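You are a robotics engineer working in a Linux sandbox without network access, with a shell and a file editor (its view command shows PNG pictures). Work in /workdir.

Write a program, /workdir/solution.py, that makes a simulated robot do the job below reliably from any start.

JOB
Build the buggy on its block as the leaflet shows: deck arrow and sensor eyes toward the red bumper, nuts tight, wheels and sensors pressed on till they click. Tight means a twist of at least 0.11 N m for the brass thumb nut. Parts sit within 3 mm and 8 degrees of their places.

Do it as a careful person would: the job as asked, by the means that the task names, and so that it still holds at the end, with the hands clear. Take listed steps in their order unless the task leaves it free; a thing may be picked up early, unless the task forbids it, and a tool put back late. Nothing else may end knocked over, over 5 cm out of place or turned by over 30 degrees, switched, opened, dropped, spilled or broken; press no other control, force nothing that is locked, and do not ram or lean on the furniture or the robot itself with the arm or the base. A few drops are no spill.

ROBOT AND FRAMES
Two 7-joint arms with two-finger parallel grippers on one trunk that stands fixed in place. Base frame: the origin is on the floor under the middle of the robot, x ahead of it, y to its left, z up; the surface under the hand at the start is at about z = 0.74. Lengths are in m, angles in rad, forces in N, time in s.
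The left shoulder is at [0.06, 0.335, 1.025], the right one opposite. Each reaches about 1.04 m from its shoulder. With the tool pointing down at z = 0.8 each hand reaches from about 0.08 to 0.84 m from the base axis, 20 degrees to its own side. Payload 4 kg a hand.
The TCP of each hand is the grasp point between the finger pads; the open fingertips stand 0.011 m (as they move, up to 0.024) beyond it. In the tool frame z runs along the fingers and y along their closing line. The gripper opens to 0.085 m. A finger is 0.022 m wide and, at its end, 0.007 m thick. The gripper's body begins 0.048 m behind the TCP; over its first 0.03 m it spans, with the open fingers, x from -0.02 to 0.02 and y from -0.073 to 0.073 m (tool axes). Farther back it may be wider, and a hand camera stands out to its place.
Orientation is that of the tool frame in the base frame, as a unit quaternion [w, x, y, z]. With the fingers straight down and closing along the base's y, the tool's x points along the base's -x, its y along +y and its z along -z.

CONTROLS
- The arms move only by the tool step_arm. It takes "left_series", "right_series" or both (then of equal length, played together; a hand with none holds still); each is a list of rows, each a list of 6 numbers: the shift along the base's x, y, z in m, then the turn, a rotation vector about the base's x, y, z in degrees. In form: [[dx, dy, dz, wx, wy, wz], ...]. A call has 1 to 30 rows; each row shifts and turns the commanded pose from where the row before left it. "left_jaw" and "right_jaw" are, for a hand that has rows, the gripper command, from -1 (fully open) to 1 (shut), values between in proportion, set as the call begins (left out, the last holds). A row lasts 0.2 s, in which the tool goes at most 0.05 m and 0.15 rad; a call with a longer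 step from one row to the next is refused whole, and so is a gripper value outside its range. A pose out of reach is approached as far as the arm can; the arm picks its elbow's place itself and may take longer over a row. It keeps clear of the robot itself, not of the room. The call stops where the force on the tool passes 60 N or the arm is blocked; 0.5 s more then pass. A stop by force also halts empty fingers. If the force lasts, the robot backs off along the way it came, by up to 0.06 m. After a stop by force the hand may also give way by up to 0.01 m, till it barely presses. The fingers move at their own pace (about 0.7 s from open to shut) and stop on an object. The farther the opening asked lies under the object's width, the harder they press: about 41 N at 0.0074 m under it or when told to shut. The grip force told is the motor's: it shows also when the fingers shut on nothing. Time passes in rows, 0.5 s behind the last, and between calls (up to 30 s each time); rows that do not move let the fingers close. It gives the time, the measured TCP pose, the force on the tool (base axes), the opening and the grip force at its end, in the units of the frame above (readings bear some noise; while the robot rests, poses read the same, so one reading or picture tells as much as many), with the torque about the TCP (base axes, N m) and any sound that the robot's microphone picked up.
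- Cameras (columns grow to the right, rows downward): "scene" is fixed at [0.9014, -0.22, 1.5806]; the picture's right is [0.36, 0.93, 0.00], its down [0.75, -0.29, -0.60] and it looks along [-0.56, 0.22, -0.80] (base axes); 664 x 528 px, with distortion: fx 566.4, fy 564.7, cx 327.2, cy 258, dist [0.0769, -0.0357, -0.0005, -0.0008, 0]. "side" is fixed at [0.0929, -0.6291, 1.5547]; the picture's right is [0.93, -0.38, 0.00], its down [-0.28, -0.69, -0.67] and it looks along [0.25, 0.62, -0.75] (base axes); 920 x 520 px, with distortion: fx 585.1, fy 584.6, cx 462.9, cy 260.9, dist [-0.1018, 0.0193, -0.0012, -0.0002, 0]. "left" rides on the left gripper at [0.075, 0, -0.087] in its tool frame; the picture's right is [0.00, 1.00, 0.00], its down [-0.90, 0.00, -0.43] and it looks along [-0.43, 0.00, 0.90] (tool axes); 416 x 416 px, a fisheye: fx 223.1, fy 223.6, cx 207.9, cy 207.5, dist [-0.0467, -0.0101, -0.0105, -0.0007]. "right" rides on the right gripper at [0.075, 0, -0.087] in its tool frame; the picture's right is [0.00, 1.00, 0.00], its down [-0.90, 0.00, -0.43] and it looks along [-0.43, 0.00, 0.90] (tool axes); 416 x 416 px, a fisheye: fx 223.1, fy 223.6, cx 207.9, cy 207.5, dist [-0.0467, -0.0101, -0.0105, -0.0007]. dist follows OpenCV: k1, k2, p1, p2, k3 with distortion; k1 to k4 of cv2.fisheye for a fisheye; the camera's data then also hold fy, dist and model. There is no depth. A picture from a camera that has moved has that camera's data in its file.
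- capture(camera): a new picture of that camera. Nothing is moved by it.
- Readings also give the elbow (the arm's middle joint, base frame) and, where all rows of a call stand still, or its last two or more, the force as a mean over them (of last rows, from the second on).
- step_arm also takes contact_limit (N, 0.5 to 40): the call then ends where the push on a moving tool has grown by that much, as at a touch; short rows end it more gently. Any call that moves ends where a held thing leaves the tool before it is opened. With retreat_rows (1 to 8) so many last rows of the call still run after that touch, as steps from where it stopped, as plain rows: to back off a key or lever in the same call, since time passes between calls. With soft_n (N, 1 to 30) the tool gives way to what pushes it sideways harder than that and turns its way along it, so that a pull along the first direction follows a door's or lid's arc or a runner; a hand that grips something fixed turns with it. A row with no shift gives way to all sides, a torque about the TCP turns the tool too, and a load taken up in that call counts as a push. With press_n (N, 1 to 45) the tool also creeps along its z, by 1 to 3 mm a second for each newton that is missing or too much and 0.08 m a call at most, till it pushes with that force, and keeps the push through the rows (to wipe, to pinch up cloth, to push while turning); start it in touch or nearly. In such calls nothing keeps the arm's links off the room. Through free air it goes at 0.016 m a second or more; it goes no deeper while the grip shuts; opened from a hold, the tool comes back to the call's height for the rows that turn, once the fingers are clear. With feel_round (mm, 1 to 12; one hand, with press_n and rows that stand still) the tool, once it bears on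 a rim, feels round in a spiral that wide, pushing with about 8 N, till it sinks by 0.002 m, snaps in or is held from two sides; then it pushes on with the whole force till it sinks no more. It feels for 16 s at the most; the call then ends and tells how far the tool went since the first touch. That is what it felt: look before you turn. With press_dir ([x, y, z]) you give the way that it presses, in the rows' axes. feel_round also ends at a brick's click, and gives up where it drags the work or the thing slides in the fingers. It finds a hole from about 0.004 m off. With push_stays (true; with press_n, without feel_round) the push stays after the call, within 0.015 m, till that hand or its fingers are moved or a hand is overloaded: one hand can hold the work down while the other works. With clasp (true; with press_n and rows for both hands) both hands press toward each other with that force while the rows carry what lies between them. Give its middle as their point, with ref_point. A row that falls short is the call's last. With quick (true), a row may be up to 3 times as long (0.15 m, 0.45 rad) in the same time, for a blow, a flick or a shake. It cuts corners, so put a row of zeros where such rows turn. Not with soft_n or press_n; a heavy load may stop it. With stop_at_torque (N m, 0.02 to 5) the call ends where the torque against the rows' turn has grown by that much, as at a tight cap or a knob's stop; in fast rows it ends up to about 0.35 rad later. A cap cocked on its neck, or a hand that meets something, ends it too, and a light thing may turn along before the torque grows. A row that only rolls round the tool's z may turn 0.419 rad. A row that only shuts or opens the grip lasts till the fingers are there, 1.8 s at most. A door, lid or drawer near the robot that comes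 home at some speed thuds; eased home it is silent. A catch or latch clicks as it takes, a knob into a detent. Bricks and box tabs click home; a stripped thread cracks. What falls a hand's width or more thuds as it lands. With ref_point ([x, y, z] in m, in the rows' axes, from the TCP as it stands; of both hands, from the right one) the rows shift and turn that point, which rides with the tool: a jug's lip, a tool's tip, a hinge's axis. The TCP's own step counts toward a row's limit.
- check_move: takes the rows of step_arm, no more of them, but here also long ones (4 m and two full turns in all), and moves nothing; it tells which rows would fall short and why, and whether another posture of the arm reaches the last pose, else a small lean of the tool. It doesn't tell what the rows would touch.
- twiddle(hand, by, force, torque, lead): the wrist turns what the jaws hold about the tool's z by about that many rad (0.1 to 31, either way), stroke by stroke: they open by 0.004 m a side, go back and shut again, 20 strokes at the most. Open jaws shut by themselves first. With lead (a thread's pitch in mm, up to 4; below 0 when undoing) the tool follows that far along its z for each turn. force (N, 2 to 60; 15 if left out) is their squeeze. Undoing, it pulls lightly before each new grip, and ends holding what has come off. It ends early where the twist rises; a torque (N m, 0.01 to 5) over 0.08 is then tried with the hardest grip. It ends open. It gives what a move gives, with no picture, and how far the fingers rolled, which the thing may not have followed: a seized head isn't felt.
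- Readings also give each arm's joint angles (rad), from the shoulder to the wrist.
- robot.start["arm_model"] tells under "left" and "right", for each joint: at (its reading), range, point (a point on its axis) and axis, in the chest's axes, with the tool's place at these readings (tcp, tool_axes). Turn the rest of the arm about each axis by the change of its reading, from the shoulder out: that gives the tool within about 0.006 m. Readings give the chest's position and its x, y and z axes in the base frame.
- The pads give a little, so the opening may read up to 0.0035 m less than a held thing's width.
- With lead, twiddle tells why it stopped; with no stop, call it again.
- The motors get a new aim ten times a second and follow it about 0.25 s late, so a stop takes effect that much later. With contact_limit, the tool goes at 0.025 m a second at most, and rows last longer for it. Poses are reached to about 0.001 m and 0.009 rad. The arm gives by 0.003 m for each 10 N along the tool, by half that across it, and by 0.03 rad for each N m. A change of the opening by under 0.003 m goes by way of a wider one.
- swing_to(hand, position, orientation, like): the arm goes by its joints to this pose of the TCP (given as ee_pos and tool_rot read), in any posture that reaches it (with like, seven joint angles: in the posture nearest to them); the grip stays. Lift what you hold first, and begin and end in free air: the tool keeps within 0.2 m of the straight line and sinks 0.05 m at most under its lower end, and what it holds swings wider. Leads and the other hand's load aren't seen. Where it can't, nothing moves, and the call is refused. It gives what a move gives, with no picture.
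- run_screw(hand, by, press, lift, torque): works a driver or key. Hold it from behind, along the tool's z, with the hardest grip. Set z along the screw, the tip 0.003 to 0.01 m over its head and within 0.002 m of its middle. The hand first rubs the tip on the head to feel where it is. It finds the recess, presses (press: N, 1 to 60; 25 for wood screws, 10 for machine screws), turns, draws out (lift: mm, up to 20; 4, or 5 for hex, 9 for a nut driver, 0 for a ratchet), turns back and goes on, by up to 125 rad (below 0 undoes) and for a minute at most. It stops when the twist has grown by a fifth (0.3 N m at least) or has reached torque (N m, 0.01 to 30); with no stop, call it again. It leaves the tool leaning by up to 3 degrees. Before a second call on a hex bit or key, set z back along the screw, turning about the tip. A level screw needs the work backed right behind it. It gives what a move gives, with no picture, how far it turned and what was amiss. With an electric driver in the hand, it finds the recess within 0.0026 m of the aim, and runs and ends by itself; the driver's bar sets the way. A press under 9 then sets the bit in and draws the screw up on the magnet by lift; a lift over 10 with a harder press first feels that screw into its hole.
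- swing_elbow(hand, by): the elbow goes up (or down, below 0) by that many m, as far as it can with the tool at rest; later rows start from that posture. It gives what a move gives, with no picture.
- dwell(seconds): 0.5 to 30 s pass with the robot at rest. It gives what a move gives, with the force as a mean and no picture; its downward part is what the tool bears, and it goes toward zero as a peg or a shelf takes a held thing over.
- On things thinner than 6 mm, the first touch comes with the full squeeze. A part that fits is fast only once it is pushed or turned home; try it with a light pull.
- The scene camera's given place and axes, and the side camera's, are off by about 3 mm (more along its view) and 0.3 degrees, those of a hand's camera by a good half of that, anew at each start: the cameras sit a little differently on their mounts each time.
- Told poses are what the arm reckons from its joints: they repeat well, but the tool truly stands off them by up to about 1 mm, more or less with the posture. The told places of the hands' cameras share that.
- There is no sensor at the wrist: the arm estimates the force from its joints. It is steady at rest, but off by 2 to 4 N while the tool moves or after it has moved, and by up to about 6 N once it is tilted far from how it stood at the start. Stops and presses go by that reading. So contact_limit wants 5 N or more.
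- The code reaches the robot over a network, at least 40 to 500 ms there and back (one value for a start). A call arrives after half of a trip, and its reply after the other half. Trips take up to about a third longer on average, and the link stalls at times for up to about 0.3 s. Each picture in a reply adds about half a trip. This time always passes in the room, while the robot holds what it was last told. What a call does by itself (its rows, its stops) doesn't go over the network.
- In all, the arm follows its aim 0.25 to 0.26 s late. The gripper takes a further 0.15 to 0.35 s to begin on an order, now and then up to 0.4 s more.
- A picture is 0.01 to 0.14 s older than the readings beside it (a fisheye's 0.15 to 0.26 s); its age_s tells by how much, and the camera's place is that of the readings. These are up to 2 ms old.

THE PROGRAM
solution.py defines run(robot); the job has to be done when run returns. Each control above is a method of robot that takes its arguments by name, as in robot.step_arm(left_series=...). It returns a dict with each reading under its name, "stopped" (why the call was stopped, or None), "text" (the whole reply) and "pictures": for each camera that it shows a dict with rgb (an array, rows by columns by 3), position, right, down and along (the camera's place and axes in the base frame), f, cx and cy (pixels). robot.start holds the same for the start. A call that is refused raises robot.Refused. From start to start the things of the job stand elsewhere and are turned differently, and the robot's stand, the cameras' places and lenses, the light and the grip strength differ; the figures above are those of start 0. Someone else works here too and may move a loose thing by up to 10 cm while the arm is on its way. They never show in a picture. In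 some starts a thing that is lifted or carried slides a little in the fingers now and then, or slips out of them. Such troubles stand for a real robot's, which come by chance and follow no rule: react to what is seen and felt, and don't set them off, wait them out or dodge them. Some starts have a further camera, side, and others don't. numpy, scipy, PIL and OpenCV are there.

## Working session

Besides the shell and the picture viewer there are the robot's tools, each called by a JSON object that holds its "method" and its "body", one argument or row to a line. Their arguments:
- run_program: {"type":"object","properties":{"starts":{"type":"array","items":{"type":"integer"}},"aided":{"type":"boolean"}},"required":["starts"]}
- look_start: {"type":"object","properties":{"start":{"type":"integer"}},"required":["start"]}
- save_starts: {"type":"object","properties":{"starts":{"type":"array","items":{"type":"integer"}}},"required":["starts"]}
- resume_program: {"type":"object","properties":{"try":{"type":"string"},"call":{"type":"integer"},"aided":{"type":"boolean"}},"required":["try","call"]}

Start 0 reads:
time: 0.0
left_ee_pos: [0.5215, 0.152, 1.0227]
left_tool_rot: [0.0, 0.0, 1.0, 0.0]
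left_ft_force: [0.0, 0.0, 0.0]
left_ft_torque: [0.0, 0.0, 0.0]
left_grip_width: 0.0852
left_finger_force: 0.0
left_joint angles: [-0.017, 0.548, -0.665, 1.311, 0.333, 1.393, 2.508]
left_elbow: [0.276, 0.341, 1.3858]
right_ee_pos: [0.505, -0.3718, 1.0076]
right_tool_rot: [-0.001, -0.001, 1.0, -0.002]
right_ft_force: [0.0, 0.0, 0.0]
right_ft_torque: [0.0, 0.0, 0.0]
right_grip_width: 0.0852
right_finger_force: 0.1
right_joint angles: [0.506, 0.456, 0.908, 1.557, -0.363, 1.309, -2.691]
right_elbow: [0.2292, -0.245, 1.4011]
chest position: [0.0001, -0.0, 1.0247]
chest axes: [[1.0, 0.0, 0.0], [0.0, 1.0, 0.0], [0.0, 0.0, 1.0]]
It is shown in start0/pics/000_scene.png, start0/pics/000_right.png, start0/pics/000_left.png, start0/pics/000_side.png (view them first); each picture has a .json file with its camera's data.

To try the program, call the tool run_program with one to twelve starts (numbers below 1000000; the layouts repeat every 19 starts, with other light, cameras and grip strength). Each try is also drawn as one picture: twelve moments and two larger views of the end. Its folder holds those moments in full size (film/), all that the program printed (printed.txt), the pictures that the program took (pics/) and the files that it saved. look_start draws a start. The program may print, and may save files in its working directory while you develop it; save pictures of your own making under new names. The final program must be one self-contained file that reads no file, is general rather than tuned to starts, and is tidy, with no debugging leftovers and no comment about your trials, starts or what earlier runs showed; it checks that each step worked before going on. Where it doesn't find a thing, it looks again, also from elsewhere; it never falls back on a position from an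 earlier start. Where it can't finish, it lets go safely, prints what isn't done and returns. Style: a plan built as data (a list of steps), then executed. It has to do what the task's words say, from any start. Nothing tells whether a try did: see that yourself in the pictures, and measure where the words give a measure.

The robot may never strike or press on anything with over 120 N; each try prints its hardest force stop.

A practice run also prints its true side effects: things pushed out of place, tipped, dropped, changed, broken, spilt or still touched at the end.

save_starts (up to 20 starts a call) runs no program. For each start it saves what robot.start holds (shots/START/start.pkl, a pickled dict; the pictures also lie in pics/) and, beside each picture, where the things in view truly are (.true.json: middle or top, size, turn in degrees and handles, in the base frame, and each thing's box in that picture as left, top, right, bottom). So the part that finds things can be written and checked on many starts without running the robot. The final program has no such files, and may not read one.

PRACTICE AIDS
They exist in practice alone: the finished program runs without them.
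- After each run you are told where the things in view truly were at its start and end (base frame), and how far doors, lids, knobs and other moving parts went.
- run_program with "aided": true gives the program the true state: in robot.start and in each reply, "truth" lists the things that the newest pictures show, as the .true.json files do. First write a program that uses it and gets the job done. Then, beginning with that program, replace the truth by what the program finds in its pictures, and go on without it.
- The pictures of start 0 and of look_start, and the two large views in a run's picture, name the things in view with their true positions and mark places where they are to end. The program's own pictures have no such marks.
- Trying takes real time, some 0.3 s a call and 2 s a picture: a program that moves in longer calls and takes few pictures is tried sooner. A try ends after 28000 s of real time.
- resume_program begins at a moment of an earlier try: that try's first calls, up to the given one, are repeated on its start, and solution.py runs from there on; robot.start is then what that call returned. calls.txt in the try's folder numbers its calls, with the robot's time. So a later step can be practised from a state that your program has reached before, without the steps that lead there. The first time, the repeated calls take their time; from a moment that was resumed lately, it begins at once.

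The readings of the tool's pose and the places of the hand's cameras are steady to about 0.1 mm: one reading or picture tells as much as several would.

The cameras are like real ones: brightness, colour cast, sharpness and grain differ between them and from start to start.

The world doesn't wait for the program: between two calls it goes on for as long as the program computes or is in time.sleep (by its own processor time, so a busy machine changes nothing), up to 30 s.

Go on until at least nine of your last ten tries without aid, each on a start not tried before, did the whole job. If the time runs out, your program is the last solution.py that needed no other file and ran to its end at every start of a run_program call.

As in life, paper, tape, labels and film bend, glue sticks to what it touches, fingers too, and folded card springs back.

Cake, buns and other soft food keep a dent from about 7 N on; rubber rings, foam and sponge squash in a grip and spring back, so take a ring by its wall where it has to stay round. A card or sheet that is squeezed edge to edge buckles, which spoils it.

```bash
cd /workdir; ls -laR . | head -60; nproc; free -g; python3 -c "import cv2, scipy, numpy; print(cv2.__version__, scipy.__version__, numpy.__version__)"
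```

```text
.:
total 16
drwxr-xr-x  4 agent agent 4096 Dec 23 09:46 .
drwxr-xr-x 22 root  root  4096 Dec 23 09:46 ..
drwxr-xr-x  2 agent agent 4096 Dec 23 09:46 pics
drwxr-xr-x  3 agent agent 4096 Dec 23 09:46 start0

./pics:
total 8
drwxr-xr-x 2 agent agent 4096 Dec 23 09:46 .
drwxr-xr-x 4 agent agent 4096 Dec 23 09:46 ..

./start0:
total 12
drwxr-xr-x 3 agent agent 4096 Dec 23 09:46 .
drwxr-xr-x 4 agent agent 4096 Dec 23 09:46 ..
drwxr-xr-x 2 agent agent 4096 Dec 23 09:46 pics

./start0/pics:
total 1752
drwxr-xr-x 2 agent agent   4096 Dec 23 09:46 .
drwxr-xr-x 3 agent agent   4096 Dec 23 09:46 ..
-rw-r--r-- 1 agent agent    272 Jan  1  1970 000_left.json
-rw-r--r-- 1 agent agent 276859 Jan  1  1970 000_left.png
-rw-r--r-- 1 agent agent    277 Jan  1  1970 000_right.json
-rw-r--r-- 1 agent agent 277284 Jan  1  1970 000_right.png
-rw-r--r-- 1 agent agent    275 Jan  1  1970 000_scene.json
-rw-r--r-- 1 agent agent 554605 Jan  1  1970 000_scene.png
-rw-r--r-- 1 agent agent    278 Jan  1  1970 000_side.json
-rw-r--r-- 1 agent agent 653482 Jan  1  1970 000_side.png
2
               total        used        free      shared  buff/cache   available
Mem:               3           0           3           0           0           3
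Swap:              0           0           0
4.12.0 1.16.1 2.3.5
```

View /workdir/start0/pics/000_scene.png

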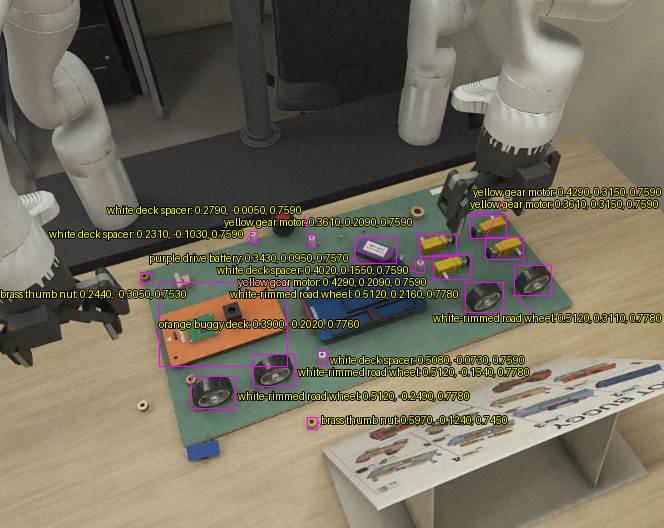

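View /workdir/start0/pics/000_side.png

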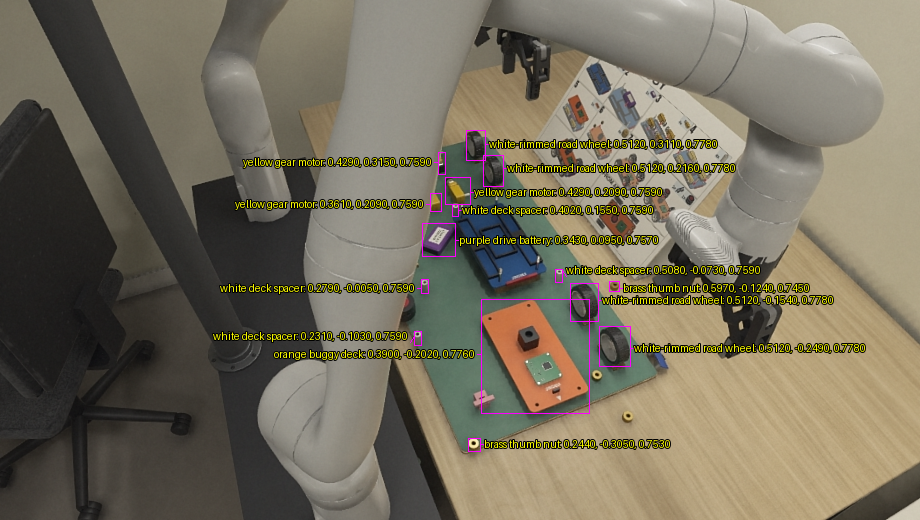

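View /workdir/start0/pics/000_left.png

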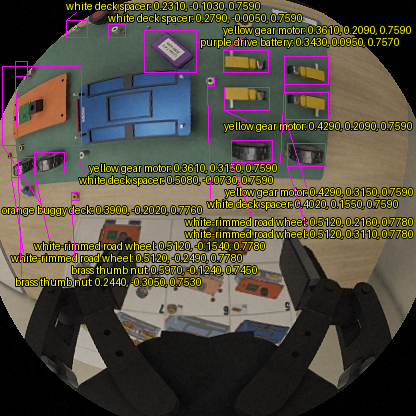

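View /workdir/start0/pics/000_right.png

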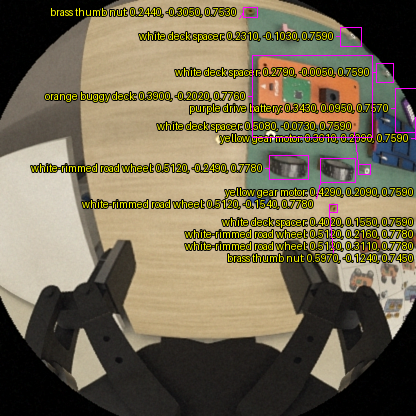

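{"method": "save_starts", "body": {
  "starts": [0,1,2,3,4,5,6,7,8,9,10,11,12,13,14,15,16,17,18]
}}

```text
shots/0: start.pkl, pics/000_scene.true.json, pics/000_right.true.json, pics/000_left.true.json, pics/000_side.true.json
shots/1: start.pkl, pics/000_scene.true.json, pics/000_right.true.json, pics/000_left.true.json, pics/000_side.true.json
shots/2: start.pkl, pics/000_scene.true.json, pics/000_right.true.json, pics/000_left.true.json, pics/000_side.true.json
shots/3: start.pkl, pics/000_scene.true.json, pics/000_right.true.json, pics/000_left.true.json, pics/000_side.true.json
shots/4: start.pkl, pics/000_scene.true.json, pics/000_right.true.json, pics/000_left.true.json, pics/000_side.true.json
shots/5: start.pkl, pics/000_scene.true.json, pics/000_right.true.json, pics/000_left.true.json, pics/000_side.true.json
shots/6: start.pkl, pics/000_scene.true.json, pics/000_right.true.json, pics/000_left.true.json, pics/000_side.true.json
shots/7: start.pkl, pics/000_scene.true.json, pics/000_right.true.json, pics/000_left.true.json, pics/000_side.true.json
shots/8: start.pkl, pics/000_scene.true.json, pics/000_right.true.json, pics/000_left.true.json, pics/000_side.true.json
shots/9: start.pkl, pics/000_scene.true.json, pics/000_right.true.json, pics/000_left.true.json, pics/000_side.true.json
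shots/10: start.pkl, pics/000_scene.true.json, pics/000_right.true.json, pics/000_left.true.json, pics/000_side.true.json
shots/11: start.pkl, pics/000_scene.true.json, pics/000_right.true.json, pics/000_left.true.json, pics/000_side.true.json
shots/12: start.pkl, pics/000_scene.true.json, pics/000_right.true.json, pics/000_left.true.json, pics/000_side.true.json
shots/13: start.pkl, pics/000_scene.true.json, pics/000_right.true.json, pics/000_left.true.json, pics/000_side.true.json
shots/14: start.pkl, pics/000_scene.true.json, pics/000_right.true.json, pics/000_left.true.json, pics/000_side.true.json
shots/15: start.pkl, pics/000_scene.true.json, pics/000_right.true.json, pics/000_left.true.json, pics/000_side.true.json
shots/16: start.pkl, pics/000_scene.true.json, pics/000_right.true.json, pics/000_left.true.json, pics/000_side.true.json
shots/17: start.pkl, pics/000_scene.true.json, pics/000_right.true.json, pics/000_left.true.json, pics/000_side.true.json
shots/18: start.pkl, pics/000_scene.true.json, pics/000_right.true.json, pics/000_left.true.json, pics/000_side.true.json
```

```bash
cd /workdir; cat start0/pics/*.json
```

```text
{"position": [0.4462, 0.152, 1.1105], "right": [0.0001, 1.0, 0.0012], "down": [0.9024, -0.0006, 0.4309], "along": [0.4309, 0.001, -0.9024], "f": 223.1, "cx": 207.9, "cy": 207.5, "fy": 223.6, "dist": [-0.0467, -0.0101, -0.0105, -0.0007], "model": "fisheye", "age_s": 0.206}{"position": [0.4298, -0.3725, 1.0952], "right": [-0.0018, 1.0, -0.0019], "down": [0.9027, 0.0025, 0.4302], "along": [0.4302, -0.0009, -0.9027], "f": 223.1, "cx": 207.9, "cy": 207.5, "fy": 223.6, "dist": [-0.0467, -0.0101, -0.0105, -0.0007], "model": "fisheye", "age_s": 0.192}{"position": [0.9014, -0.22, 1.5806], "right": [0.3623, 0.9321, 0.0], "down": [0.7458, -0.2899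, -0.5997], "along": [-0.559, 0.2173, -0.8002], "f": 566.4, "cx": 327.2, "cy": 258.0, "fy": 564.7, "dist": [0.0769, -0.0357, -0.0005, -0.0008, 0], "model": "radial", "age_s": 0.101}{"position": [0.0929, -0.6291, 1.5547], "right": [0.9253, -0.3793, 0.0], "down": [-0.2829, -0.6902, -0.666], "along": [0.2526, 0.6163, -0.7459], "f": 585.1, "cx": 462.9, "cy": 260.9, "fy": 584.6, "dist": [-0.1018, 0.0193, -0.0012, -0.0002, 0], "model": "radial", "age_s": 0.058}
```

```bash
cd /workdir; ls shots/0 shots/0/pics; python3 -c "
import json
d=json.load(open('shots/0/pics/000_scene.true.json'))
print(type(d))
for t in (d if isinstance(d,list) else d.items()): print(t)
"; python3 -c "
import pickle, numpy as np
d=pickle.load(open('shots/0/start.pkl','rb'))
for k,v in d.items():
    if k=='pictures':
        for c,p in v.items(): print(c,{a:(b if a!='rgb' else b.shape) for a,b in p.items()})
    else: print(k,':',v)
"
```

```text
shots/0:
pics
start.pkl

shots/0/pics:
000_left.json
000_left.png
000_left.true.json
000_right.json
000_right.png
000_right.true.json
000_scene.json
000_scene.png
000_scene.true.json
000_side.json
000_side.png
000_side.true.json
<class 'dict'>
('time_s', 0.0)
('things', [{'name': 'purple drive battery', 'centre': [0.343, 0.095, 0.757], 'size': [0.068, 0.037, 0.019], 'yaw': -138.0, 'tilt': 0, 'foot_top_z': [0.748, 0.767], 'box': [355, 237, 396, 263]}, {'name': 'yellow gear motor', 'centre': [0.361, 0.209, 0.759], 'size': [0.065, 0.022, 0.033], 'yaw': 90.0, 'tilt': 90, 'foot_top_z': [0.748, 0.77], 'box': [419, 234, 456, 256]}, {'name': 'white deck spacer', 'centre': [0.279, -0.005, 0.759], 'size': [0.012, 0.012, 0.023], 'yaw': 147.0, 'tilt': 0, 'foot_top_z': [0.748, 0.771], 'box': [308, 235, 315, 247]}, {'name': 'yellow gear motor', 'centre': [0.429, 0.209, 0.759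], 'size': [0.065, 0.022, 0.033], 'yaw': 90.0, 'tilt': 90, 'foot_top_z': [0.748, 0.77], 'box': [433, 255, 470, 279]}, {'name': 'white deck spacer', 'centre': [0.231, -0.103, 0.759], 'size': [0.012, 0.012, 0.023], 'yaw': 84.0, 'tilt': 0, 'foot_top_z': [0.748, 0.771], 'box': [250, 231, 257, 243]}, {'name': 'yellow gear motor', 'centre': [0.361, 0.315, 0.759], 'size': [0.065, 0.022, 0.033], 'yaw': -90.0, 'tilt': 90, 'foot_top_z': [0.748, 0.77], 'box': [470, 215, 506, 238]}, {'name': 'white deck spacer', 'centre': [0.508, -0.073, 0.759], 'size': [0.012, 0.012, 0.023], 'yaw': 5.0, 'tilt': 0, 'foot_top_z': [0.748, 0.771], 'box': [318, 351, 326, 364]}, {'name': 'yellow gear motor', 'centre': [0.429, 0.315, 0.759], 'size': [0.065, 0.022, 0.033], 'yaw': -90.0, 'tilt': 90, 'foot_top_z': [0.748, 0.77], 'box': [485, 237, 523, 259]}, {'name': 'white deck spacer', 'centre': [0.402, 0.155, 0.759], 'size': [0.012, 0.012, 0.023], 'yaw': -139.0, 'tilt': 0, 'foot_top_z': [0.748, 0.771], 'box': [415, 260, 424, 272]}, {'name': 'orange buggy deck', 'centre': [0.39, -0.202, 0.776], 'size': [0.192, 0.1, 0.029], 'yaw': -90.0, 'tilt': 0, 'foot_top_z': [0.762, 0.791], 'box': [159, 282, 287, 366]}, {'name': 'white-rimmed road wheel', 'centre': [0.512, 0.216, 0.778], 'size': [0.06, 0.06, 0.025], 'yaw': -90.0, 'tilt': 90, 'foot_top_z': [0.747, 0.81], 'box': [465, 282, 503, 312]}, {'name': 'white-rimmed road wheel', 'centre': [0.512, 0.311, 0.778], 'size': [0.06, 0.06, 0.025], 'yaw': -90.0, 'tilt': 90, 'foot_top_z': [0.747, 0.81], 'box': [514, 265, 551, 295]}, {'name': 'white-rimmed road wheel', 'centre': [0.512, -0.154, 0.778], 'size': [0.06, 0.06, 0.025], 'yaw': -90.0, 'tilt': 90, 'foot_top_z': [0.747, 0.81], 'box': [253, 354, 294, 386]}, {'name': 'white-rimmed road wheel', 'centre': [0.512, -0.249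, 0.778], 'size': [0.06, 0.06, 0.025], 'yaw': -90.0, 'tilt': 90, 'foot_top_z': [0.747, 0.81], 'box': [191, 376, 234, 408]}, {'name': 'brass thumb nut', 'centre': [0.597, -0.124, 0.745], 'size': [0.016, 0.016, 0.01], 'yaw': 77.0, 'tilt': 0, 'foot_top_z': [0.74, 0.75], 'box': [307, 417, 317, 429]}, {'name': 'brass thumb nut', 'centre': [0.244, -0.305, 0.753], 'size': [0.016, 0.016, 0.01], 'yaw': 5.0, 'tilt': 0, 'foot_top_z': [0.748, 0.758], 'box': [140, 272, 151, 283]}])
stopped : None
text : time: 0.0
left_ee_pos: [0.5215, 0.152, 1.0227]
left_tool_rot: [0.0, 0.0, 1.0, 0.0]
left_ft_force: [0.0, 0.0, 0.0]
left_ft_torque: [0.0, 0.0, 0.0]
left_grip_width: 0.0852
left_finger_force: 0.0
left_joint angles: [-0.017, 0.548, -0.665, 1.311, 0.333, 1.393, 2.508]
left_elbow: [0.276, 0.341, 1.3858]
right_ee_pos: [0.505, -0.3718, 1.0076]
right_tool_rot: [-0.001, -0.001, 1.0, -0.002]
right_ft_force: [0.0, 0.0, 0.0]
right_ft_torque: [0.0, 0.0, 0.0]
right_grip_width: 0.0852
right_finger_force: 0.1
right_joint angles: [0.506, 0.456, 0.908, 1.557, -0.363, 1.309, -2.691]
right_elbow: [0.2292, -0.245, 1.4011]
chest position: [0.0001, -0.0, 1.0247]
chest axes: [[1.0, 0.0, 0.0], [0.0, 1.0, 0.0], [0.0, 0.0, 1.0]]
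time : 0.0
left_ee_pos : [0.5215, 0.152, 1.0227]
left_tool_rot : [0.0, 0.0, 1.0, 0.0]
left_ft_force : [0.0, 0.0, 0.0]
left_ft_torque : [0.0, 0.0, 0.0]
left_grip_width : 0.0852
left_finger_force : 0.0
left_joint angles : [-0.017, 0.548, -0.665, 1.311, 0.333, 1.393, 2.508]
left_elbow : [0.276, 0.341, 1.3858]
right_ee_pos : [0.505, -0.3718, 1.0076]
right_tool_rot : [-0.001, -0.001, 1.0, -0.002]
right_ft_force : [0.0, 0.0, 0.0]
right_ft_torque : [0.0, 0.0, 0.0]
right_grip_width : 0.0852
right_finger_force : 0.1
right_joint angles : [0.506, 0.456, 0.908, 1.557, -0.363, 1.309, -2.691]
right_elbow : [0.2292, -0.245, 1.4011]
chest position : [0.0001, -0.0, 1.0247]
chest axes : [[1.0, 0.0, 0.0], [0.0, 1.0, 0.0], [0.0, 0.0, 1.0]]
scene {'position': array([ 0.9014, -0.22  ,  1.5806]), 'right': array([0.3623, 0.9321, 0.    ]), 'down': array([ 0.7458, -0.2899, -0.5997]), 'along': array([-0.559 ,  0.2173, -0.8002]), 'f': 566.4, 'cx': 327.2, 'cy': 258.0, 'fy': 564.7, 'dist': array([ 0.0769, -0.0357, -0.0005, -0.0008,  0.    ]), 'model': 'radial', 'age_s': 0.101, 'rgb': (528, 664, 3)}
right {'position': array([ 0.4298, -0.3725,  1.0952]), 'right': array([-0.0018,  1.    , -0.0019]), 'down': array([0.9027, 0.0025, 0.4302]), 'along': array([ 4.302e-01, -9.000e-04, -9.027e-01]), 'f': 223.1, 'cx': 207.9, 'cy': 207.5, 'fy': 223.6, 'dist': array([-0.0467, -0.0101, -0.0105, -0.0007]), 'model': 'fisheye', 'age_s': 0.192, 'rgb': (416, 416, 3)}
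left {'position': array([0.4462, 0.152 , 1.1105]), 'right': array([1.0e-04, 1.0e+00, 1.2e-03]), 'down': array([ 9.024e-01, -6.000e-04,  4.309e-01]), 'along': array([ 0.4309,  0.001 , -0.9024]), 'f': 223.1, 'cx': 207.9, 'cy': 207.5, 'fy': 223.6, 'dist': array([-0.0467, -0.0101, -0.0105, -0.0007]), 'model': 'fisheye', 'age_s': 0.206, 'rgb': (416, 416, 3)}
side {'position': array([ 0.0929, -0.6291,  1.5547]), 'right': array([ 0.9253, -0.3793,  0.    ]), 'down': array([-0.2829, -0.6902, -0.666 ]), 'along': array([ 0.2526,  0.6163, -0.7459]), 'f': 585.1, 'cx': 462.9, 'cy': 260.9, 'fy': 584.6, 'dist': array([-0.1018,  0.0193, -0.0012, -0.0002,  0.    ]), 'model': 'radial', 'age_s': 0.058, 'rgb': (520, 920, 3)}
arm_model : {'left': {'at': [-0.01798, 0.54821, -0.66567, 1.31074, 0.33336, 1.39347, 2.50821], 'range': [[-3.05433, 3.05433], [-2.19911, 2.19911], [-3.05433, 3.05433], [0.03491, 2.53073], [-3.05433, 3.05433], [-2.04204, 2.04204], [-3.05433, 3.05433]], 'point': [[0.06, 0.33, -0.1284], [0.0599, 0.3354, 0.0], [0.1694, 0.3437, 0.1795], [0.2758, 0.3406, 0.3611], [0.4379, 0.2141, 0.3264], [0.5218, 0.1522, 0.3076], [0.5217, 0.1521, 0.1402]], 'axis': [[0.0, 0.0, -1.0], [-0.018, 0.9998, 0.0], [0.5211, 0.0094, 0.8534], [0.5129, 0.7958, -0.3219], [0.7933, -0.5827, -0.1767], [0.592, 0.8059, 0.0001], [-0.0002, 0.0003, -1.0]], 'slides': [False, False, False, False, False, False, False], 'tcp': [0.5216, 0.1522, -0.0019], 'tool_axes': [[-1.0, 0.0002, 0.0002], [0.0002, 1.0, 0.0003], [-0.0002, 0.0003, -1.0]]}, 'right': {'at': [0.50545, 0.45466, 0.90792, 1.55753, -0.36338, 1.30935, -2.69165], 'range': [[-3.05433, 3.05433], [-2.19911, 2.19911], [-3.05433, 3.05433], [0.03491, 2.53073], [-3.05433, 3.05433], [-2.04204, 2.04204], [-3.05433, 3.05433]], 'point': [[0.06, -0.33, -0.1284], [0.0626,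 -0.3347, 0.0], [0.1465, -0.2955, 0.189], [0.2294, -0.2452, 0.3758], [0.4129, -0.3269, 0.3197], [0.5052, -0.3712, 0.2924], [0.5051, -0.3715, 0.1249]], 'axis': [[0.0, 0.0, 1.0], [-0.4842, 0.875, 0.0], [-0.3843, -0.2126, -0.8984], [0.3216, 0.8813, -0.3462], [-0.8704, 0.4191, 0.2584], [0.4332, 0.9013, -0.003], [0.0012, 0.0027, 1.0]], 'slides': [False, False, False, False, False, False, False], 'tcp': [0.5049, -0.3719, -0.0171], 'tool_axes': [[-1.0, -0.0019, 0.0012], [-0.0019, 1.0, -0.0027], [-0.0012, -0.0027, -1.0]]}}
```

```bash
cd /workdir; python3 -c "
import json,glob
for s in range(19):
    seen={}
    for f in glob.glob(f'shots/{s}/pics/*.true.json'):
        d=json.load(open(f))
        for t in d['things']:
            seen[(t['name'],tuple(t.get('centre',t.get('top',[0]))))]=t
        if set(d.keys())!={'time_s','things'}: print(d.keys())
    print('--',s)
    for k in sorted(seen):
        t=dict(seen[k]); t.pop('box')
        if s<3: print(t)
    from collections import Counter
    print(Counter(k[0] for k in seen))
"
python3 -c "
import pickle, numpy as np, cv2
ims=[]
for s in range(19):
    d=pickle.load(open(f'/workdir/shots/{s}/start.pkl','rb'))
    print(s,[ (c,p['rgb'].shape, np.round(p['position'],2).tolist(), p['f']) for c,p in d['pictures'].items() if c in('scene','side')], d['left_ee_pos'], d['right_ee_pos'], d['chest position'])
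"
```

```text
-- 0
{'name': 'brass thumb nut', 'centre': [0.244, -0.305, 0.753], 'size': [0.016, 0.016, 0.01], 'yaw': 5.0, 'tilt': 0, 'foot_top_z': [0.748, 0.758]}
{'name': 'brass thumb nut', 'centre': [0.597, -0.124, 0.745], 'size': [0.016, 0.016, 0.01], 'yaw': 77.0, 'tilt': 0, 'foot_top_z': [0.74, 0.75]}
{'name': 'orange buggy deck', 'centre': [0.39, -0.202, 0.776], 'size': [0.192, 0.1, 0.029], 'yaw': -90.0, 'tilt': 0, 'foot_top_z': [0.762, 0.791]}
{'name': 'purple drive battery', 'centre': [0.343, 0.095, 0.757], 'size': [0.068, 0.037, 0.019], 'yaw': -138.0, 'tilt': 0, 'foot_top_z': [0.748, 0.767]}
{'name': 'white deck spacer', 'centre': [0.231, -0.103, 0.759], 'size': [0.012, 0.012, 0.023], 'yaw': 84.0, 'tilt': 0, 'foot_top_z': [0.748, 0.771]}
{'name': 'white deck spacer', 'centre': [0.279, -0.005, 0.759], 'size': [0.012, 0.012, 0.023], 'yaw': 147.0, 'tilt': 0, 'foot_top_z': [0.748, 0.771]}
{'name': 'white deck spacer', 'centre': [0.402, 0.155, 0.759], 'size': [0.012, 0.012, 0.023], 'yaw': -139.0, 'tilt': 0, 'foot_top_z': [0.748, 0.771]}
{'name': 'white deck spacer', 'centre': [0.508, -0.073, 0.759], 'size': [0.012, 0.012, 0.023], 'yaw': 5.0, 'tilt': 0, 'foot_top_z': [0.748, 0.771]}
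{'name': 'white-rimmed road wheel', 'centre': [0.512, -0.249, 0.778], 'size': [0.06, 0.06, 0.025], 'yaw': -90.0, 'tilt': 90, 'foot_top_z': [0.747, 0.81]}
{'name': 'white-rimmed road wheel', 'centre': [0.512, -0.154, 0.778], 'size': [0.06, 0.06, 0.025], 'yaw': -90.0, 'tilt': 90, 'foot_top_z': [0.747, 0.81]}
{'name': 'white-rimmed road wheel', 'centre': [0.512, 0.216, 0.778], 'size': [0.06, 0.06, 0.025], 'yaw': -90.0, 'tilt': 90, 'foot_top_z': [0.747, 0.81]}
{'name': 'white-rimmed road wheel', 'centre': [0.512, 0.311, 0.778], 'size': [0.06, 0.06, 0.025], 'yaw': -90.0, 'tilt': 90, 'foot_top_z': [0.747, 0.81]}
{'name': 'yellow gear motor', 'centre': [0.361, 0.209, 0.759], 'size': [0.065, 0.022, 0.033], 'yaw': 90.0, 'tilt': 90, 'foot_top_z': [0.748, 0.77]}
{'name': 'yellow gear motor', 'centre': [0.361, 0.315, 0.759], 'size': [0.065, 0.022, 0.033], 'yaw': -90.0, 'tilt': 90, 'foot_top_z': [0.748, 0.77]}
{'name': 'yellow gear motor', 'centre': [0.429, 0.209, 0.759], 'size': [0.065, 0.022, 0.033], 'yaw': 90.0, 'tilt': 90, 'foot_top_z': [0.748, 0.77]}
{'name': 'yellow gear motor', 'centre': [0.429, 0.315, 0.759], 'size': [0.065, 0.022, 0.033], 'yaw': -90.0, 'tilt': 90, 'foot_top_z': [0.748, 0.77]}
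Counter({'yellow gear motor': 4, 'white deck spacer': 4, 'white-rimmed road wheel': 4, 'brass thumb nut': 2, 'purple drive battery': 1, 'orange buggy deck': 1})
-- 1
{'name': 'brass thumb nut', 'centre': [0.349, 0.186, 0.753], 'size': [0.016, 0.016, 0.01], 'yaw': 153.0, 'tilt': 0, 'foot_top_z': [0.748, 0.758]}
{'name': 'brass thumb nut', 'centre': [0.447, -0.029, 0.753], 'size': [0.016, 0.016, 0.01], 'yaw': -84.0, 'tilt': 0, 'foot_top_z': [0.748, 0.758]}
{'name': 'orange buggy deck', 'centre': [0.49, -0.252, 0.776], 'size': [0.192, 0.1, 0.029], 'yaw': -90.0, 'tilt': 0, 'foot_top_z': [0.762, 0.791]}
{'name': 'purple drive battery', 'centre': [0.343, 0.265, 0.757], 'size': [0.068, 0.037, 0.019], 'yaw': 12.0, 'tilt': 0, 'foot_top_z': [0.748, 0.767]}
{'name': 'white deck spacer', 'centre': [0.312, 0.008, 0.751], 'size': [0.012, 0.012, 0.023], 'yaw': -28.0, 'tilt': 0, 'foot_top_z': [0.74, 0.763]}
0 [('scene', (528, 664, 3), [0.9, -0.22, 1.58], 566.4), ('side', (520, 920, 3), [0.09, -0.63, 1.55], 585.1)] [0.5215, 0.152, 1.0227] [0.505, -0.3718, 1.0076] [0.0001, -0.0, 1.0247]
1 [('scene', (528, 664, 3), [0.13, -0.68, 1.51], 616.0), ('side', (520, 920, 3), [0.96, -0.56, 1.43], 498.0)] [0.454, 0.2981, 1.0801] [0.4541, -0.0737, 1.0441] [-0.0001, 0.0001, 1.0249]
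2 [('scene', (528, 664, 3), [0.87, -0.58, 1.47], 527.2), ('side', (520, 920, 3), [0.25, -0.89, 1.15], 615.1)] [0.5326, 0.1074, 1.0103] [0.3858, -0.2511, 1.113] [-0.0001, -0.0, 1.0246]
3 [('scene', (528, 664, 3), [0.11, 0.63, 1.4], 671.6), ('side', (520, 920, 3), [0.76, -0.81, 1.4], 630.0)] [0.3763, 0.0146, 1.015] [0.4178, -0.5167, 1.0993] [-0.0001, 0.0, 1.0248]
4 [('scene', (528, 664, 3), [-0.11, 0.26, 1.62], 601.1), ('side', (520, 920, 3), [0.75, 0.51, 1.62], 575.0)] [0.4183, 0.1903, 1.1071] [0.5171, -0.1672, 1.037] [0.0001, 0.0, 1.0249]
5 [('scene', (528, 664, 3), [0.27, -0.82, 1.38], 554.9), ('side', (520, 920, 3), [0.86, -0.7, 1.38], 541.3)] [0.4334, 0.1536, 1.1068] [0.4192, -0.1882, 1.1026] [-0.0002, -0.0, 1.0247]
6 [('scene', (528, 664, 3), [0.3, -0.66, 1.46], 612.7), ('side', (520, 920, 3), [0.23, -0.06, 1.78], 590.5)] [0.4709, 0.2716, 1.015] [0.5122, -0.1825, 1.0102] [-0.0001, 0.0, 1.0248]
7 [('scene', (528, 664, 3), [0.36, -0.77, 1.35], 664.1), ('side', (520, 920, 3), [0.02, 0.68, 1.35], 642.5)] [0.4191, 0.1899, 1.0874] [0.5138, -0.1781, 1.0262] [0.0001, 0.0002, 1.0249]
8 [('scene', (528, 664, 3), [0.16, -0.77, 1.43], 572.1), ('side', (520, 920, 3), [0.79, 0.41, 1.56], 631.6)] [0.4388, 0.1355, 1.1095] [0.4325, -0.1566, 1.0803] [0.0001, -0.0003, 1.0247]
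9 [('scene', (528, 664, 3), [-0.04, 0.23, 1.56], 550.0), ('side', (520, 920, 3), [1.0, 0.1, 1.56], 540.1)] [0.5408, 0.0447, 1.0769] [0.5026, -0.4254, 1.0399] [0.0002, 0.0001, 1.0248]
10 [('scene', (528, 664, 3), [0.48, -0.97, 1.18], 592.9), ('side', (520, 920, 3), [-0.1, -0.9, 1.74], 642.5)] [0.4468, 0.109, 1.0708] [0.5236, -0.359, 1.0337] [-0.0001, 0.0001, 1.0247]
11 [('scene', (528, 664, 3), [0.74, 0.47, 1.6], 678.4), ('side', (520, 920, 3), [0.03, -0.94, 1.31], 558.6)] [0.4335, 0.1535, 1.0835] [0.4731, -0.268, 1.0644] [-0.0002, -0.0, 1.0248]
12 [('scene', (528, 664, 3), [0.31, 0.55, 1.49], 532.2), ('side', (520, 920, 3), [0.17, -0.81, 1.49], 552.7)] [0.3763, -0.0029, 1.113] [0.3688, -0.4936, 1.0269] [0.0, 0.0001, 1.025]
13 [('scene', (528, 664, 3), [0.8, 0.53, 1.49], 575.1), ('side', (520, 920, 3), [0.05, -0.1, 1.87], 562.8)] [0.4364, 0.1445, 1.0999] [0.4804, -0.254, 1.0172] [-0.0001, -0.0001, 1.0248]
14 [('scene', (528, 664, 3), [1.01, -0.14, 1.61], 642.9), ('side', (520, 920, 3), [-0.02, 0.27, 1.61], 508.9)] [0.5398, 0.0621, 1.0812] [0.4609, -0.425, 1.1075] [0.0001, 0.0001, 1.0247]
15 [('scene', (528, 664, 3), [0.2, 0.67, 1.37], 638.5), ('side', (520, 920, 3), [0.2, -0.85, 1.37], 550.8)] [0.4468, 0.1076, 1.0668] [0.4123, -0.205, 1.1118] [0.0001, 0.0, 1.0248]
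16 [('scene', (528, 664, 3), [0.05, -0.84, 1.54], 640.9), ('side', (520, 920, 3), [0.91, -0.76, 1.52], 523.4)] [0.5425, 0.0176, 1.0934] [0.4652, -0.5673, 1.0382] [0.0001, -0.0, 1.0246]
17 [('scene', (528, 664, 3), [0.2, -0.79, 1.38], 633.7), ('side', (520, 920, 3), [0.78, -0.65, 1.38], 538.3)] [0.4683, 0.2758, 1.0137] [0.4501, -0.0933, 1.1049] [-0.0001, -0.0, 1.0248]
18 [('scene', (528, 664, 3), [0.91, -0.53, 1.46], 540.2), ('side', (520, 920, 3), [-0.05, 0.36, 1.62], 499.3)] [0.5115, 0.184, 1.0284] [0.4919, -0.2318, 1.0105] [0.0, -0.0001, 1.0247]Traceback (most recent call last):
  File "<string>", line 12, in <module>
    t=dict(seen[k]); t.pop('box')
                     ~~~~~^^^^^^^
KeyError: 'box'
```

```bash
cd /workdir; mkdir -p v; python3 -c "
import pickle, numpy as np, cv2
d=pickle.load(open('shots/0/start.pkl','rb'))
im=d['pictures']['scene']['rgb'][170:528,120:664]
cv2.imwrite('v/a.png',cv2.resize(im[...,::-1],None,fx=3,fy=3,interpolation=cv2.INTER_CUBIC))
im=d['pictures']['side']['rgb'][40:470,380:780]
cv2.imwrite('v/b.png',cv2.resize(im[...,::-1],None,fx=3,fy=3,interpolation=cv2.INTER_CUBIC))
"
```

```text
(no output)
```

View /workdir/v/a.png

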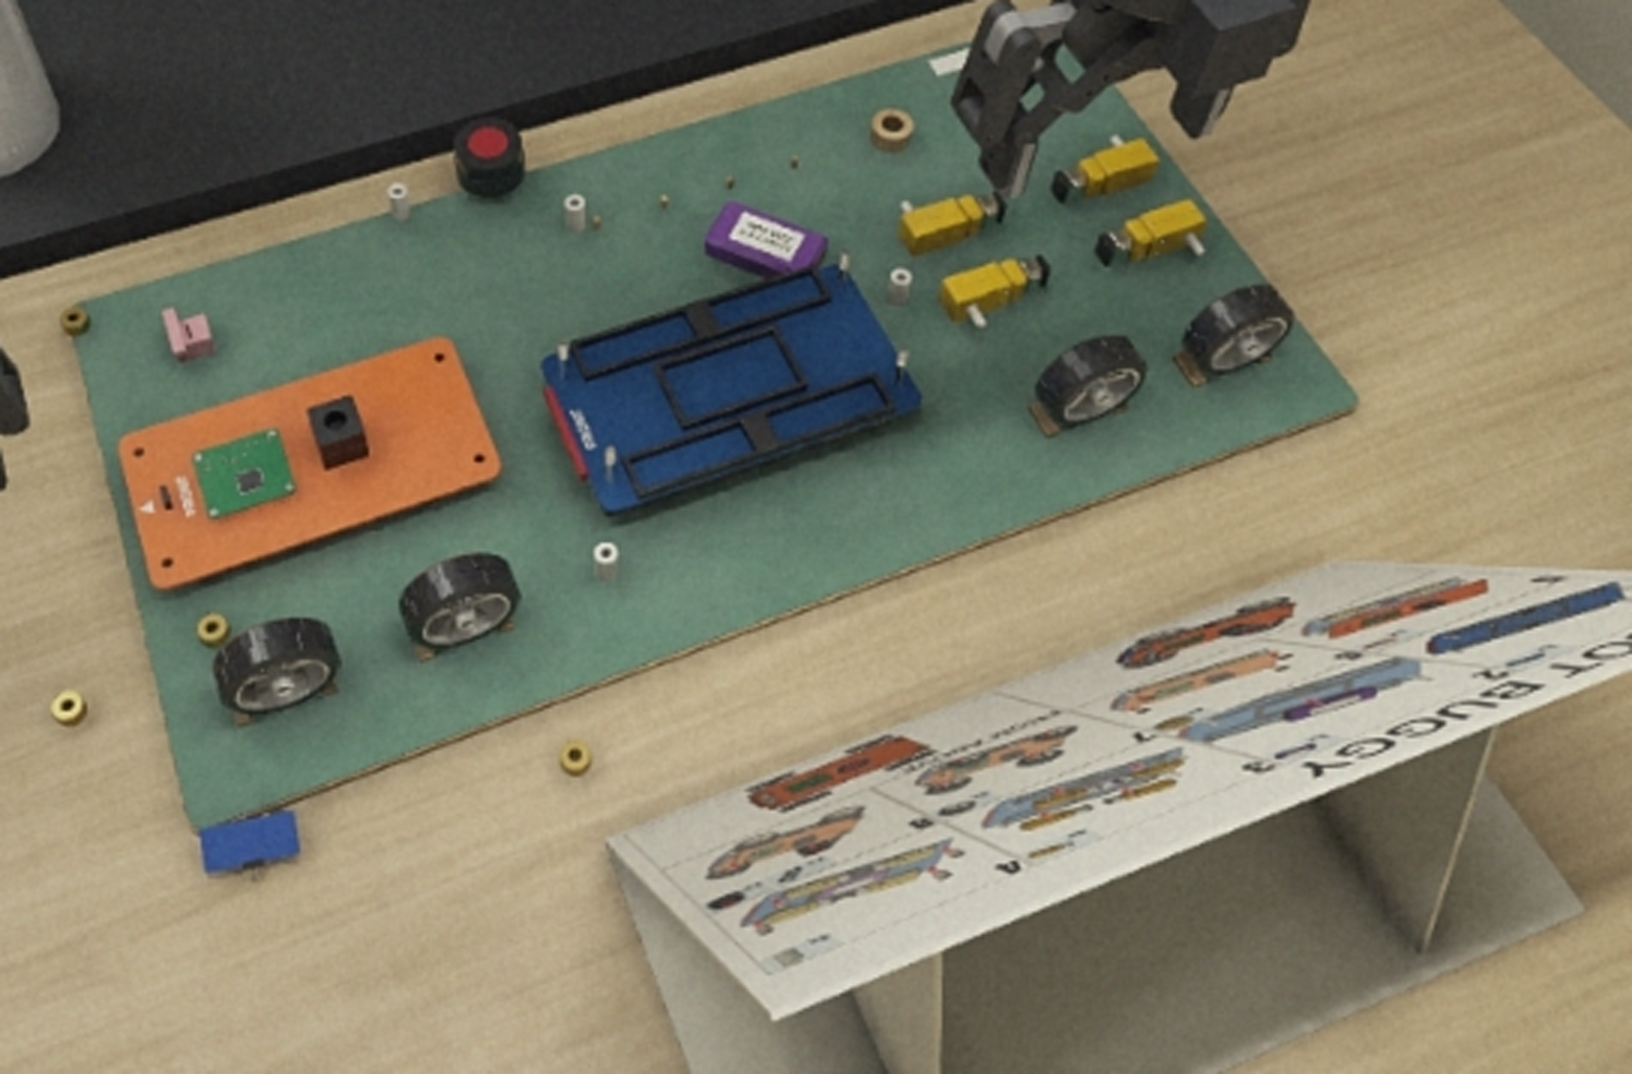

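View /workdir/v/b.png

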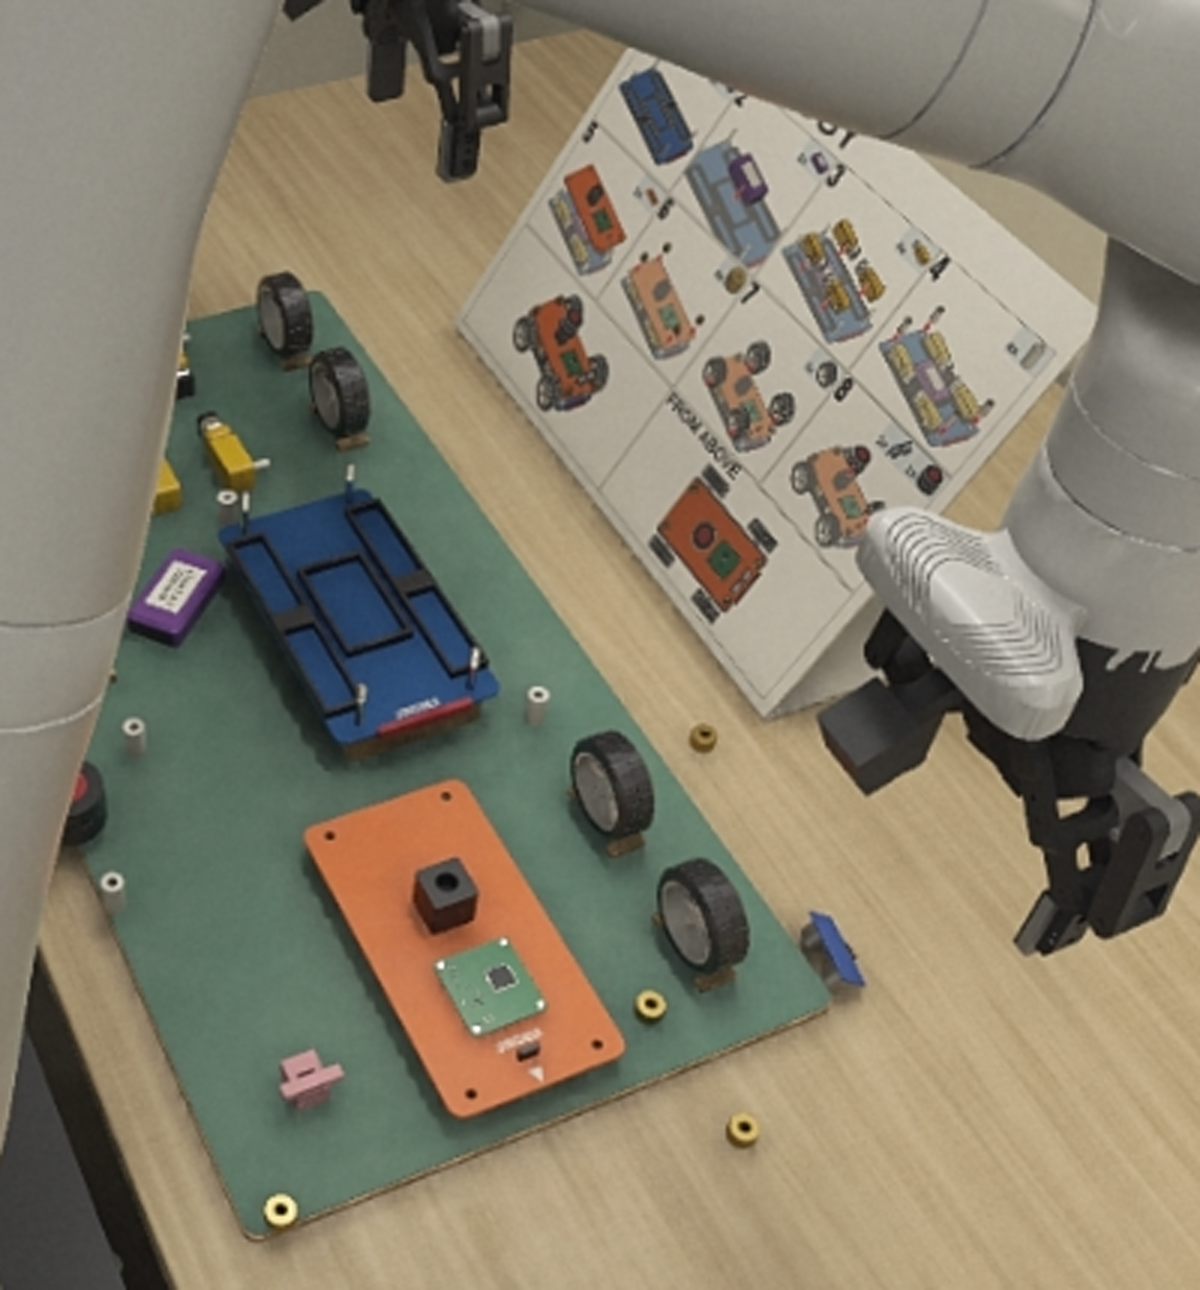

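```bash
cd /workdir; python3 -c "
import json,glob
for s in range(19):
    seen={}
    for f in glob.glob(f'shots/{s}/pics/*.true.json'):
        d=json.load(open(f))
        for t in d['things']:
            seen[(t['name'],tuple(t.get('centre',t.get('top',[0]))))]=t
        if set(d.keys())!={'time_s','things'}: print(d.keys())
    print('--',s)
    out={}
    for k in sorted(seen):
        t=dict(seen[k])
        ex={a:b for a,b in t.items() if a not in('name','centre','size','yaw','tilt','foot_top_z','box')}
        out.setdefault(t['name'].split()[-1],[]).append('%d,%d,%d/%d/%d'%(*[round(1000*v) for v in t['centre']],t['yaw'],t['tilt'])+(str(ex) if ex else ''))
    for k,v in out.items(): print('  ',k,' '.join(v))
"

```

```text
-- 0
   nut 244,-305,753/5/0 597,-124,745/77/0
   deck 390,-202,776/-90/0
   battery 343,95,757/-138/0
   spacer 231,-103,759/84/0 279,-5,759/147/0 402,155,759/-139/0 508,-73,759/5/0
   wheel 512,-249,778/-90/90 512,-154,778/-90/90 512,216,778/-90/90 512,311,778/-90/90
   motor 361,209,759/90/90 361,315,759/-90/90 429,209,759/90/90 429,315,759/-90/90
-- 1
   nut 349,186,753/153/0 447,-29,753/-84/0
   deck 490,-252,776/-90/0
   battery 343,265,757/12/0
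   spacer 312,8,751/-28/0 536,348,751/76/0 651,79,759/-32/0 702,95,751/-22/0
   wheel 611,-299,778/-90/90 611,-204,778/-90/90 611,166,778/-90/90 611,261,778/-90/90
   motor 461,159,759/90/90 461,264,759/-90/90 528,159,759/90/90 528,264,759/-90/90
-- 2
   nut 461,-63,753/-41/0 674,-101,748/-70/29
   deck 490,-302,776/-90/0
   battery 364,297,754/-97/7
   spacer 305,-331,751/-14/0 311,-145,751/-10/0 317,163,751/91/0 674,-253,751/-85/0
   wheel 612,-349,778/-90/90 612,-254,778/-90/90 612,116,778/-90/90 612,211,778/-90/90
   motor 461,109,759/90/90 461,215,759/-90/90 529,109,759/90/90 529,214,759/-90/90
-- 3
   nut 370,-6,753/-165/0 416,-400,753/87/0
   deck 490,-302,776/-90/0
   battery 450,22,757/-42/0
   spacer 316,-207,751/116/0 355,-182,759/-109/0 357,-351,759/50/0 689,106,751/-77/0
   wheel 611,117,778/-90/90 611,212,778/-90/90 612,-348,778/-90/90 612,-253,778/-90/90
   motor 461,110,759/90/90 461,215,759/-90/90 528,110,759/90/90 528,215,759/-90/90
-- 4
   nut 297,179,745/65/0 567,130,753/15/0
   deck 490,-252,776/-90/0
   battery 357,275,757/103/0
   spacer 297,5,751/-66/0 337,-221,759/123/0 357,108,759/-3/0 358,-31,759/93/0
   wheel 612,-299,778/-90/90 612,-204,778/-90/90 612,166,778/-90/90 612,261,778/-90/90
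   motor 461,160,759/90/90 461,265,759/-90/90 529,160,759/90/90 529,265,759/-90/90
-- 5
   nut 362,-351,753/1/0 368,-242,753/65/0
   deck 490,-302,776/-90/0
   battery 410,335,749/-83/0
   spacer 313,-173,746/87/90 313,-25,751/60/0 420,96,759/-165/0 445,-7,759/6/0
   wheel 611,117,778/-90/90 611,212,778/-90/90 612,-348,778/-90/90 612,-253,778/-90/90
   motor 461,110,759/90/90 461,215,759/-90/90 528,110,759/90/90 528,215,759/-90/90
-- 6
   nut 413,-19,753/8/0 579,75,753/165/0
   deck 440,-202,776/-90/0
   battery 343,345,757/108/0
   spacer 266,-201,751/-156/0 279,-42,759/-47/0 359,235,759/-176/0 573,-52,759/-116/0
   wheel 562,-249,778/-90/90 562,-154,778/-90/90 562,216,778/-90/90 562,311,778/-90/90
   motor 411,210,759/90/90 411,315,759/-90/90 479,210,759/90/90 479,315,759/-90/90
-- 7
   nut 247,-147,745/31/0 596,-36,753/-22/0
   deck 440,-252,776/-90/0
   battery 262,210,755/83/14
   spacer 289,-100,759/56/0 395,-64,759/17/0 395,319,759/64/0 398,90,759/65/0
   wheel 562,-299,778/-90/90 562,-204,778/-90/90 562,166,778/-90/90 562,261,778/-90/90
   motor 412,160,759/90/90 412,265,759/-90/90 479,160,759/90/90 479,265,759/-90/90
-- 8
   nut 327,-379,753/-114/0 365,-297,753/-19/0
   deck 440,-302,776/-90/0
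   battery 331,233,757/-170/0
   spacer 357,140,759/130/0 366,7,759/143/0 566,-11,759/-25/0 597,50,759/43/0
   wheel 562,-349,778/-90/90 562,-254,778/-90/90 562,116,778/-90/90 562,211,778/-90/90
   motor 411,110,759/90/90 411,215,759/-90/90 479,110,759/90/90 479,215,759/-90/90
-- 9
   nut 316,-507,745/-51/0 702,-244,745/-70/0
   deck 490,-402,776/-90/0
   battery 334,107,757/70/0
   spacer 348,-221,759/21/0 379,-342,759/11/0 390,131,759/-137/0 412,16,759/46/0
   wheel 611,17,778/-90/90 611,112,778/-90/90 612,-448,778/-90/90 612,-353,778/-90/90
   motor 461,10,759/90/90 461,115,759/-90/90 528,10,759/90/90 528,115,759/-90/90
-- 10
   nut 472,-71,753/158/0 687,-52,745/65/0
   deck 490,-352,776/-90/0
   battery 681,229,755/-110/10
   spacer 294,-243,751/180/0 337,-70,759/142/0 572,154,759/65/0 690,-104,751/95/0
   wheel 611,67,778/-90/90 611,162,778/-90/90 612,-398,778/-90/90 612,-303,778/-90/90
   motor 461,60,759/90/90 461,165,759/-90/90 528,60,759/90/90 528,165,759/-90/90
-- 11
   nut 234,-282,753/-5/0 360,-73,753/-91/0
   deck 390,-352,776/-90/0
   battery 295,298,749/-64/0
   spacer 205,97,751/-126/0 377,4,759/77/0 490,215,759/-105/0 592,-23,751/-156/0
   wheel 511,67,778/-90/90 511,162,778/-90/90 512,-398,778/-90/90 512,-303,778/-90/90
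   motor 361,60,759/90/90 361,165,759/-90/90 428,60,759/90/90 428,165,759/-90/90
-- 12
   nut 288,-287,753/98/0 372,-140,753/-81/0
   deck 440,-352,776/-90/0
   battery 271,-31,757/-87/23
   spacer 286,-441,759/-57/0 304,229,751/-163/0 379,-47,759/-26/0 529,145,759/-14/0
   wheel 561,67,778/-90/90 561,162,778/-90/90 562,-398,778/-90/90 562,-303,778/-90/90
   motor 411,60,759/90/90 411,165,759/-90/90 478,60,759/90/90 478,165,759/-90/90
-- 13
   nut 248,168,745/-46/0 262,-23,745/72/0
   deck 440,-352,776/-90/0
   battery 291,235,755/-83/9
   spacer 279,-184,759/143/0 297,-303,759/-147/0 349,-62,759/-84/0 353,216,759/-89/0
   wheel 561,67,778/-90/90 561,162,778/-90/90 562,-398,778/-90/90 562,-303,778/-90/90
   motor 411,60,759/90/90 411,165,759/-90/90 478,60,759/90/90 478,165,759/-90/90
-- 14
   nut 316,-93,748/65/35 326,-409,753/105/0
   deck 490,-352,776/-90/0
   battery 370,184,757/61/0
   spacer 313,-304,746/-90/90 375,-45,759/159/0 568,30,759/128/0 643,-116,759/-149/0
   wheel 611,67,778/-90/90 611,162,778/-90/90 612,-398,778/-90/90 612,-303,778/-90/90
   motor 461,60,759/90/90 461,165,759/-90/90 528,60,759/90/90 528,165,759/-90/90
-- 15
   nut 282,-92,753/170/0 289,40,753/-87/0
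   deck 440,-352,776/-90/0
   battery 298,229,756/59/10
   spacer 255,134,751/-43/0 350,-296,759/-28/0 392,-133,759/79/0 452,4,759/-162/0
   wheel 562,-399,778/-90/90 562,-304,778/-90/90 562,66,778/-90/90 562,161,778/-90/90
   motor 411,59,759/90/90 411,165,759/-90/90 479,59,759/90/90 479,164,759/-90/90
-- 16
   nut 335,-245,753/-90/0 366,-36,753/96/0
   deck 440,-402,776/-90/0
   battery 316,187,755/136/9
   spacer 277,-135,759/58/0 281,107,759/-113/0 405,-267,759/17/0 584,-165,759/11/0
   wheel 561,17,778/-90/90 561,112,778/-90/90 562,-448,778/-90/90 562,-353,778/-90/90
   motor 411,10,759/90/90 411,115,759/-90/90 478,10,759/90/90 478,115,759/-90/90
-- 17
   nut 505,25,753/-158/0 560,-292,753/50/0
   deck 390,-302,776/-90/0
   battery 518,331,749/-105/0
   spacer 264,175,759/109/0 365,348,751/-22/0 537,-34,759/95/0 542,-129,759/-156/0
   wheel 512,-349,778/-90/90 512,-254,778/-90/90 512,116,778/-90/90 512,211,778/-90/90
   motor 361,109,759/90/90 361,215,759/-90/90 429,109,759/90/90 429,215,759/-90/90
-- 18
   nut 520,-205,753/-57/0 591,-185,753/159/0
   deck 440,-302,776/-90/0
   battery 373,297,754/-28/8
   spacer 280,264,759/-122/0 287,-337,759/-54/0 382,-62,759/74/0 656,154,751/124/0
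   wheel 561,117,778/-90/90 561,212,778/-90/90 562,-348,778/-90/90 562,-253,778/-90/90
   motor 411,110,759/90/90 411,215,759/-90/90 478,110,759/90/90 478,215,759/-90/90
```

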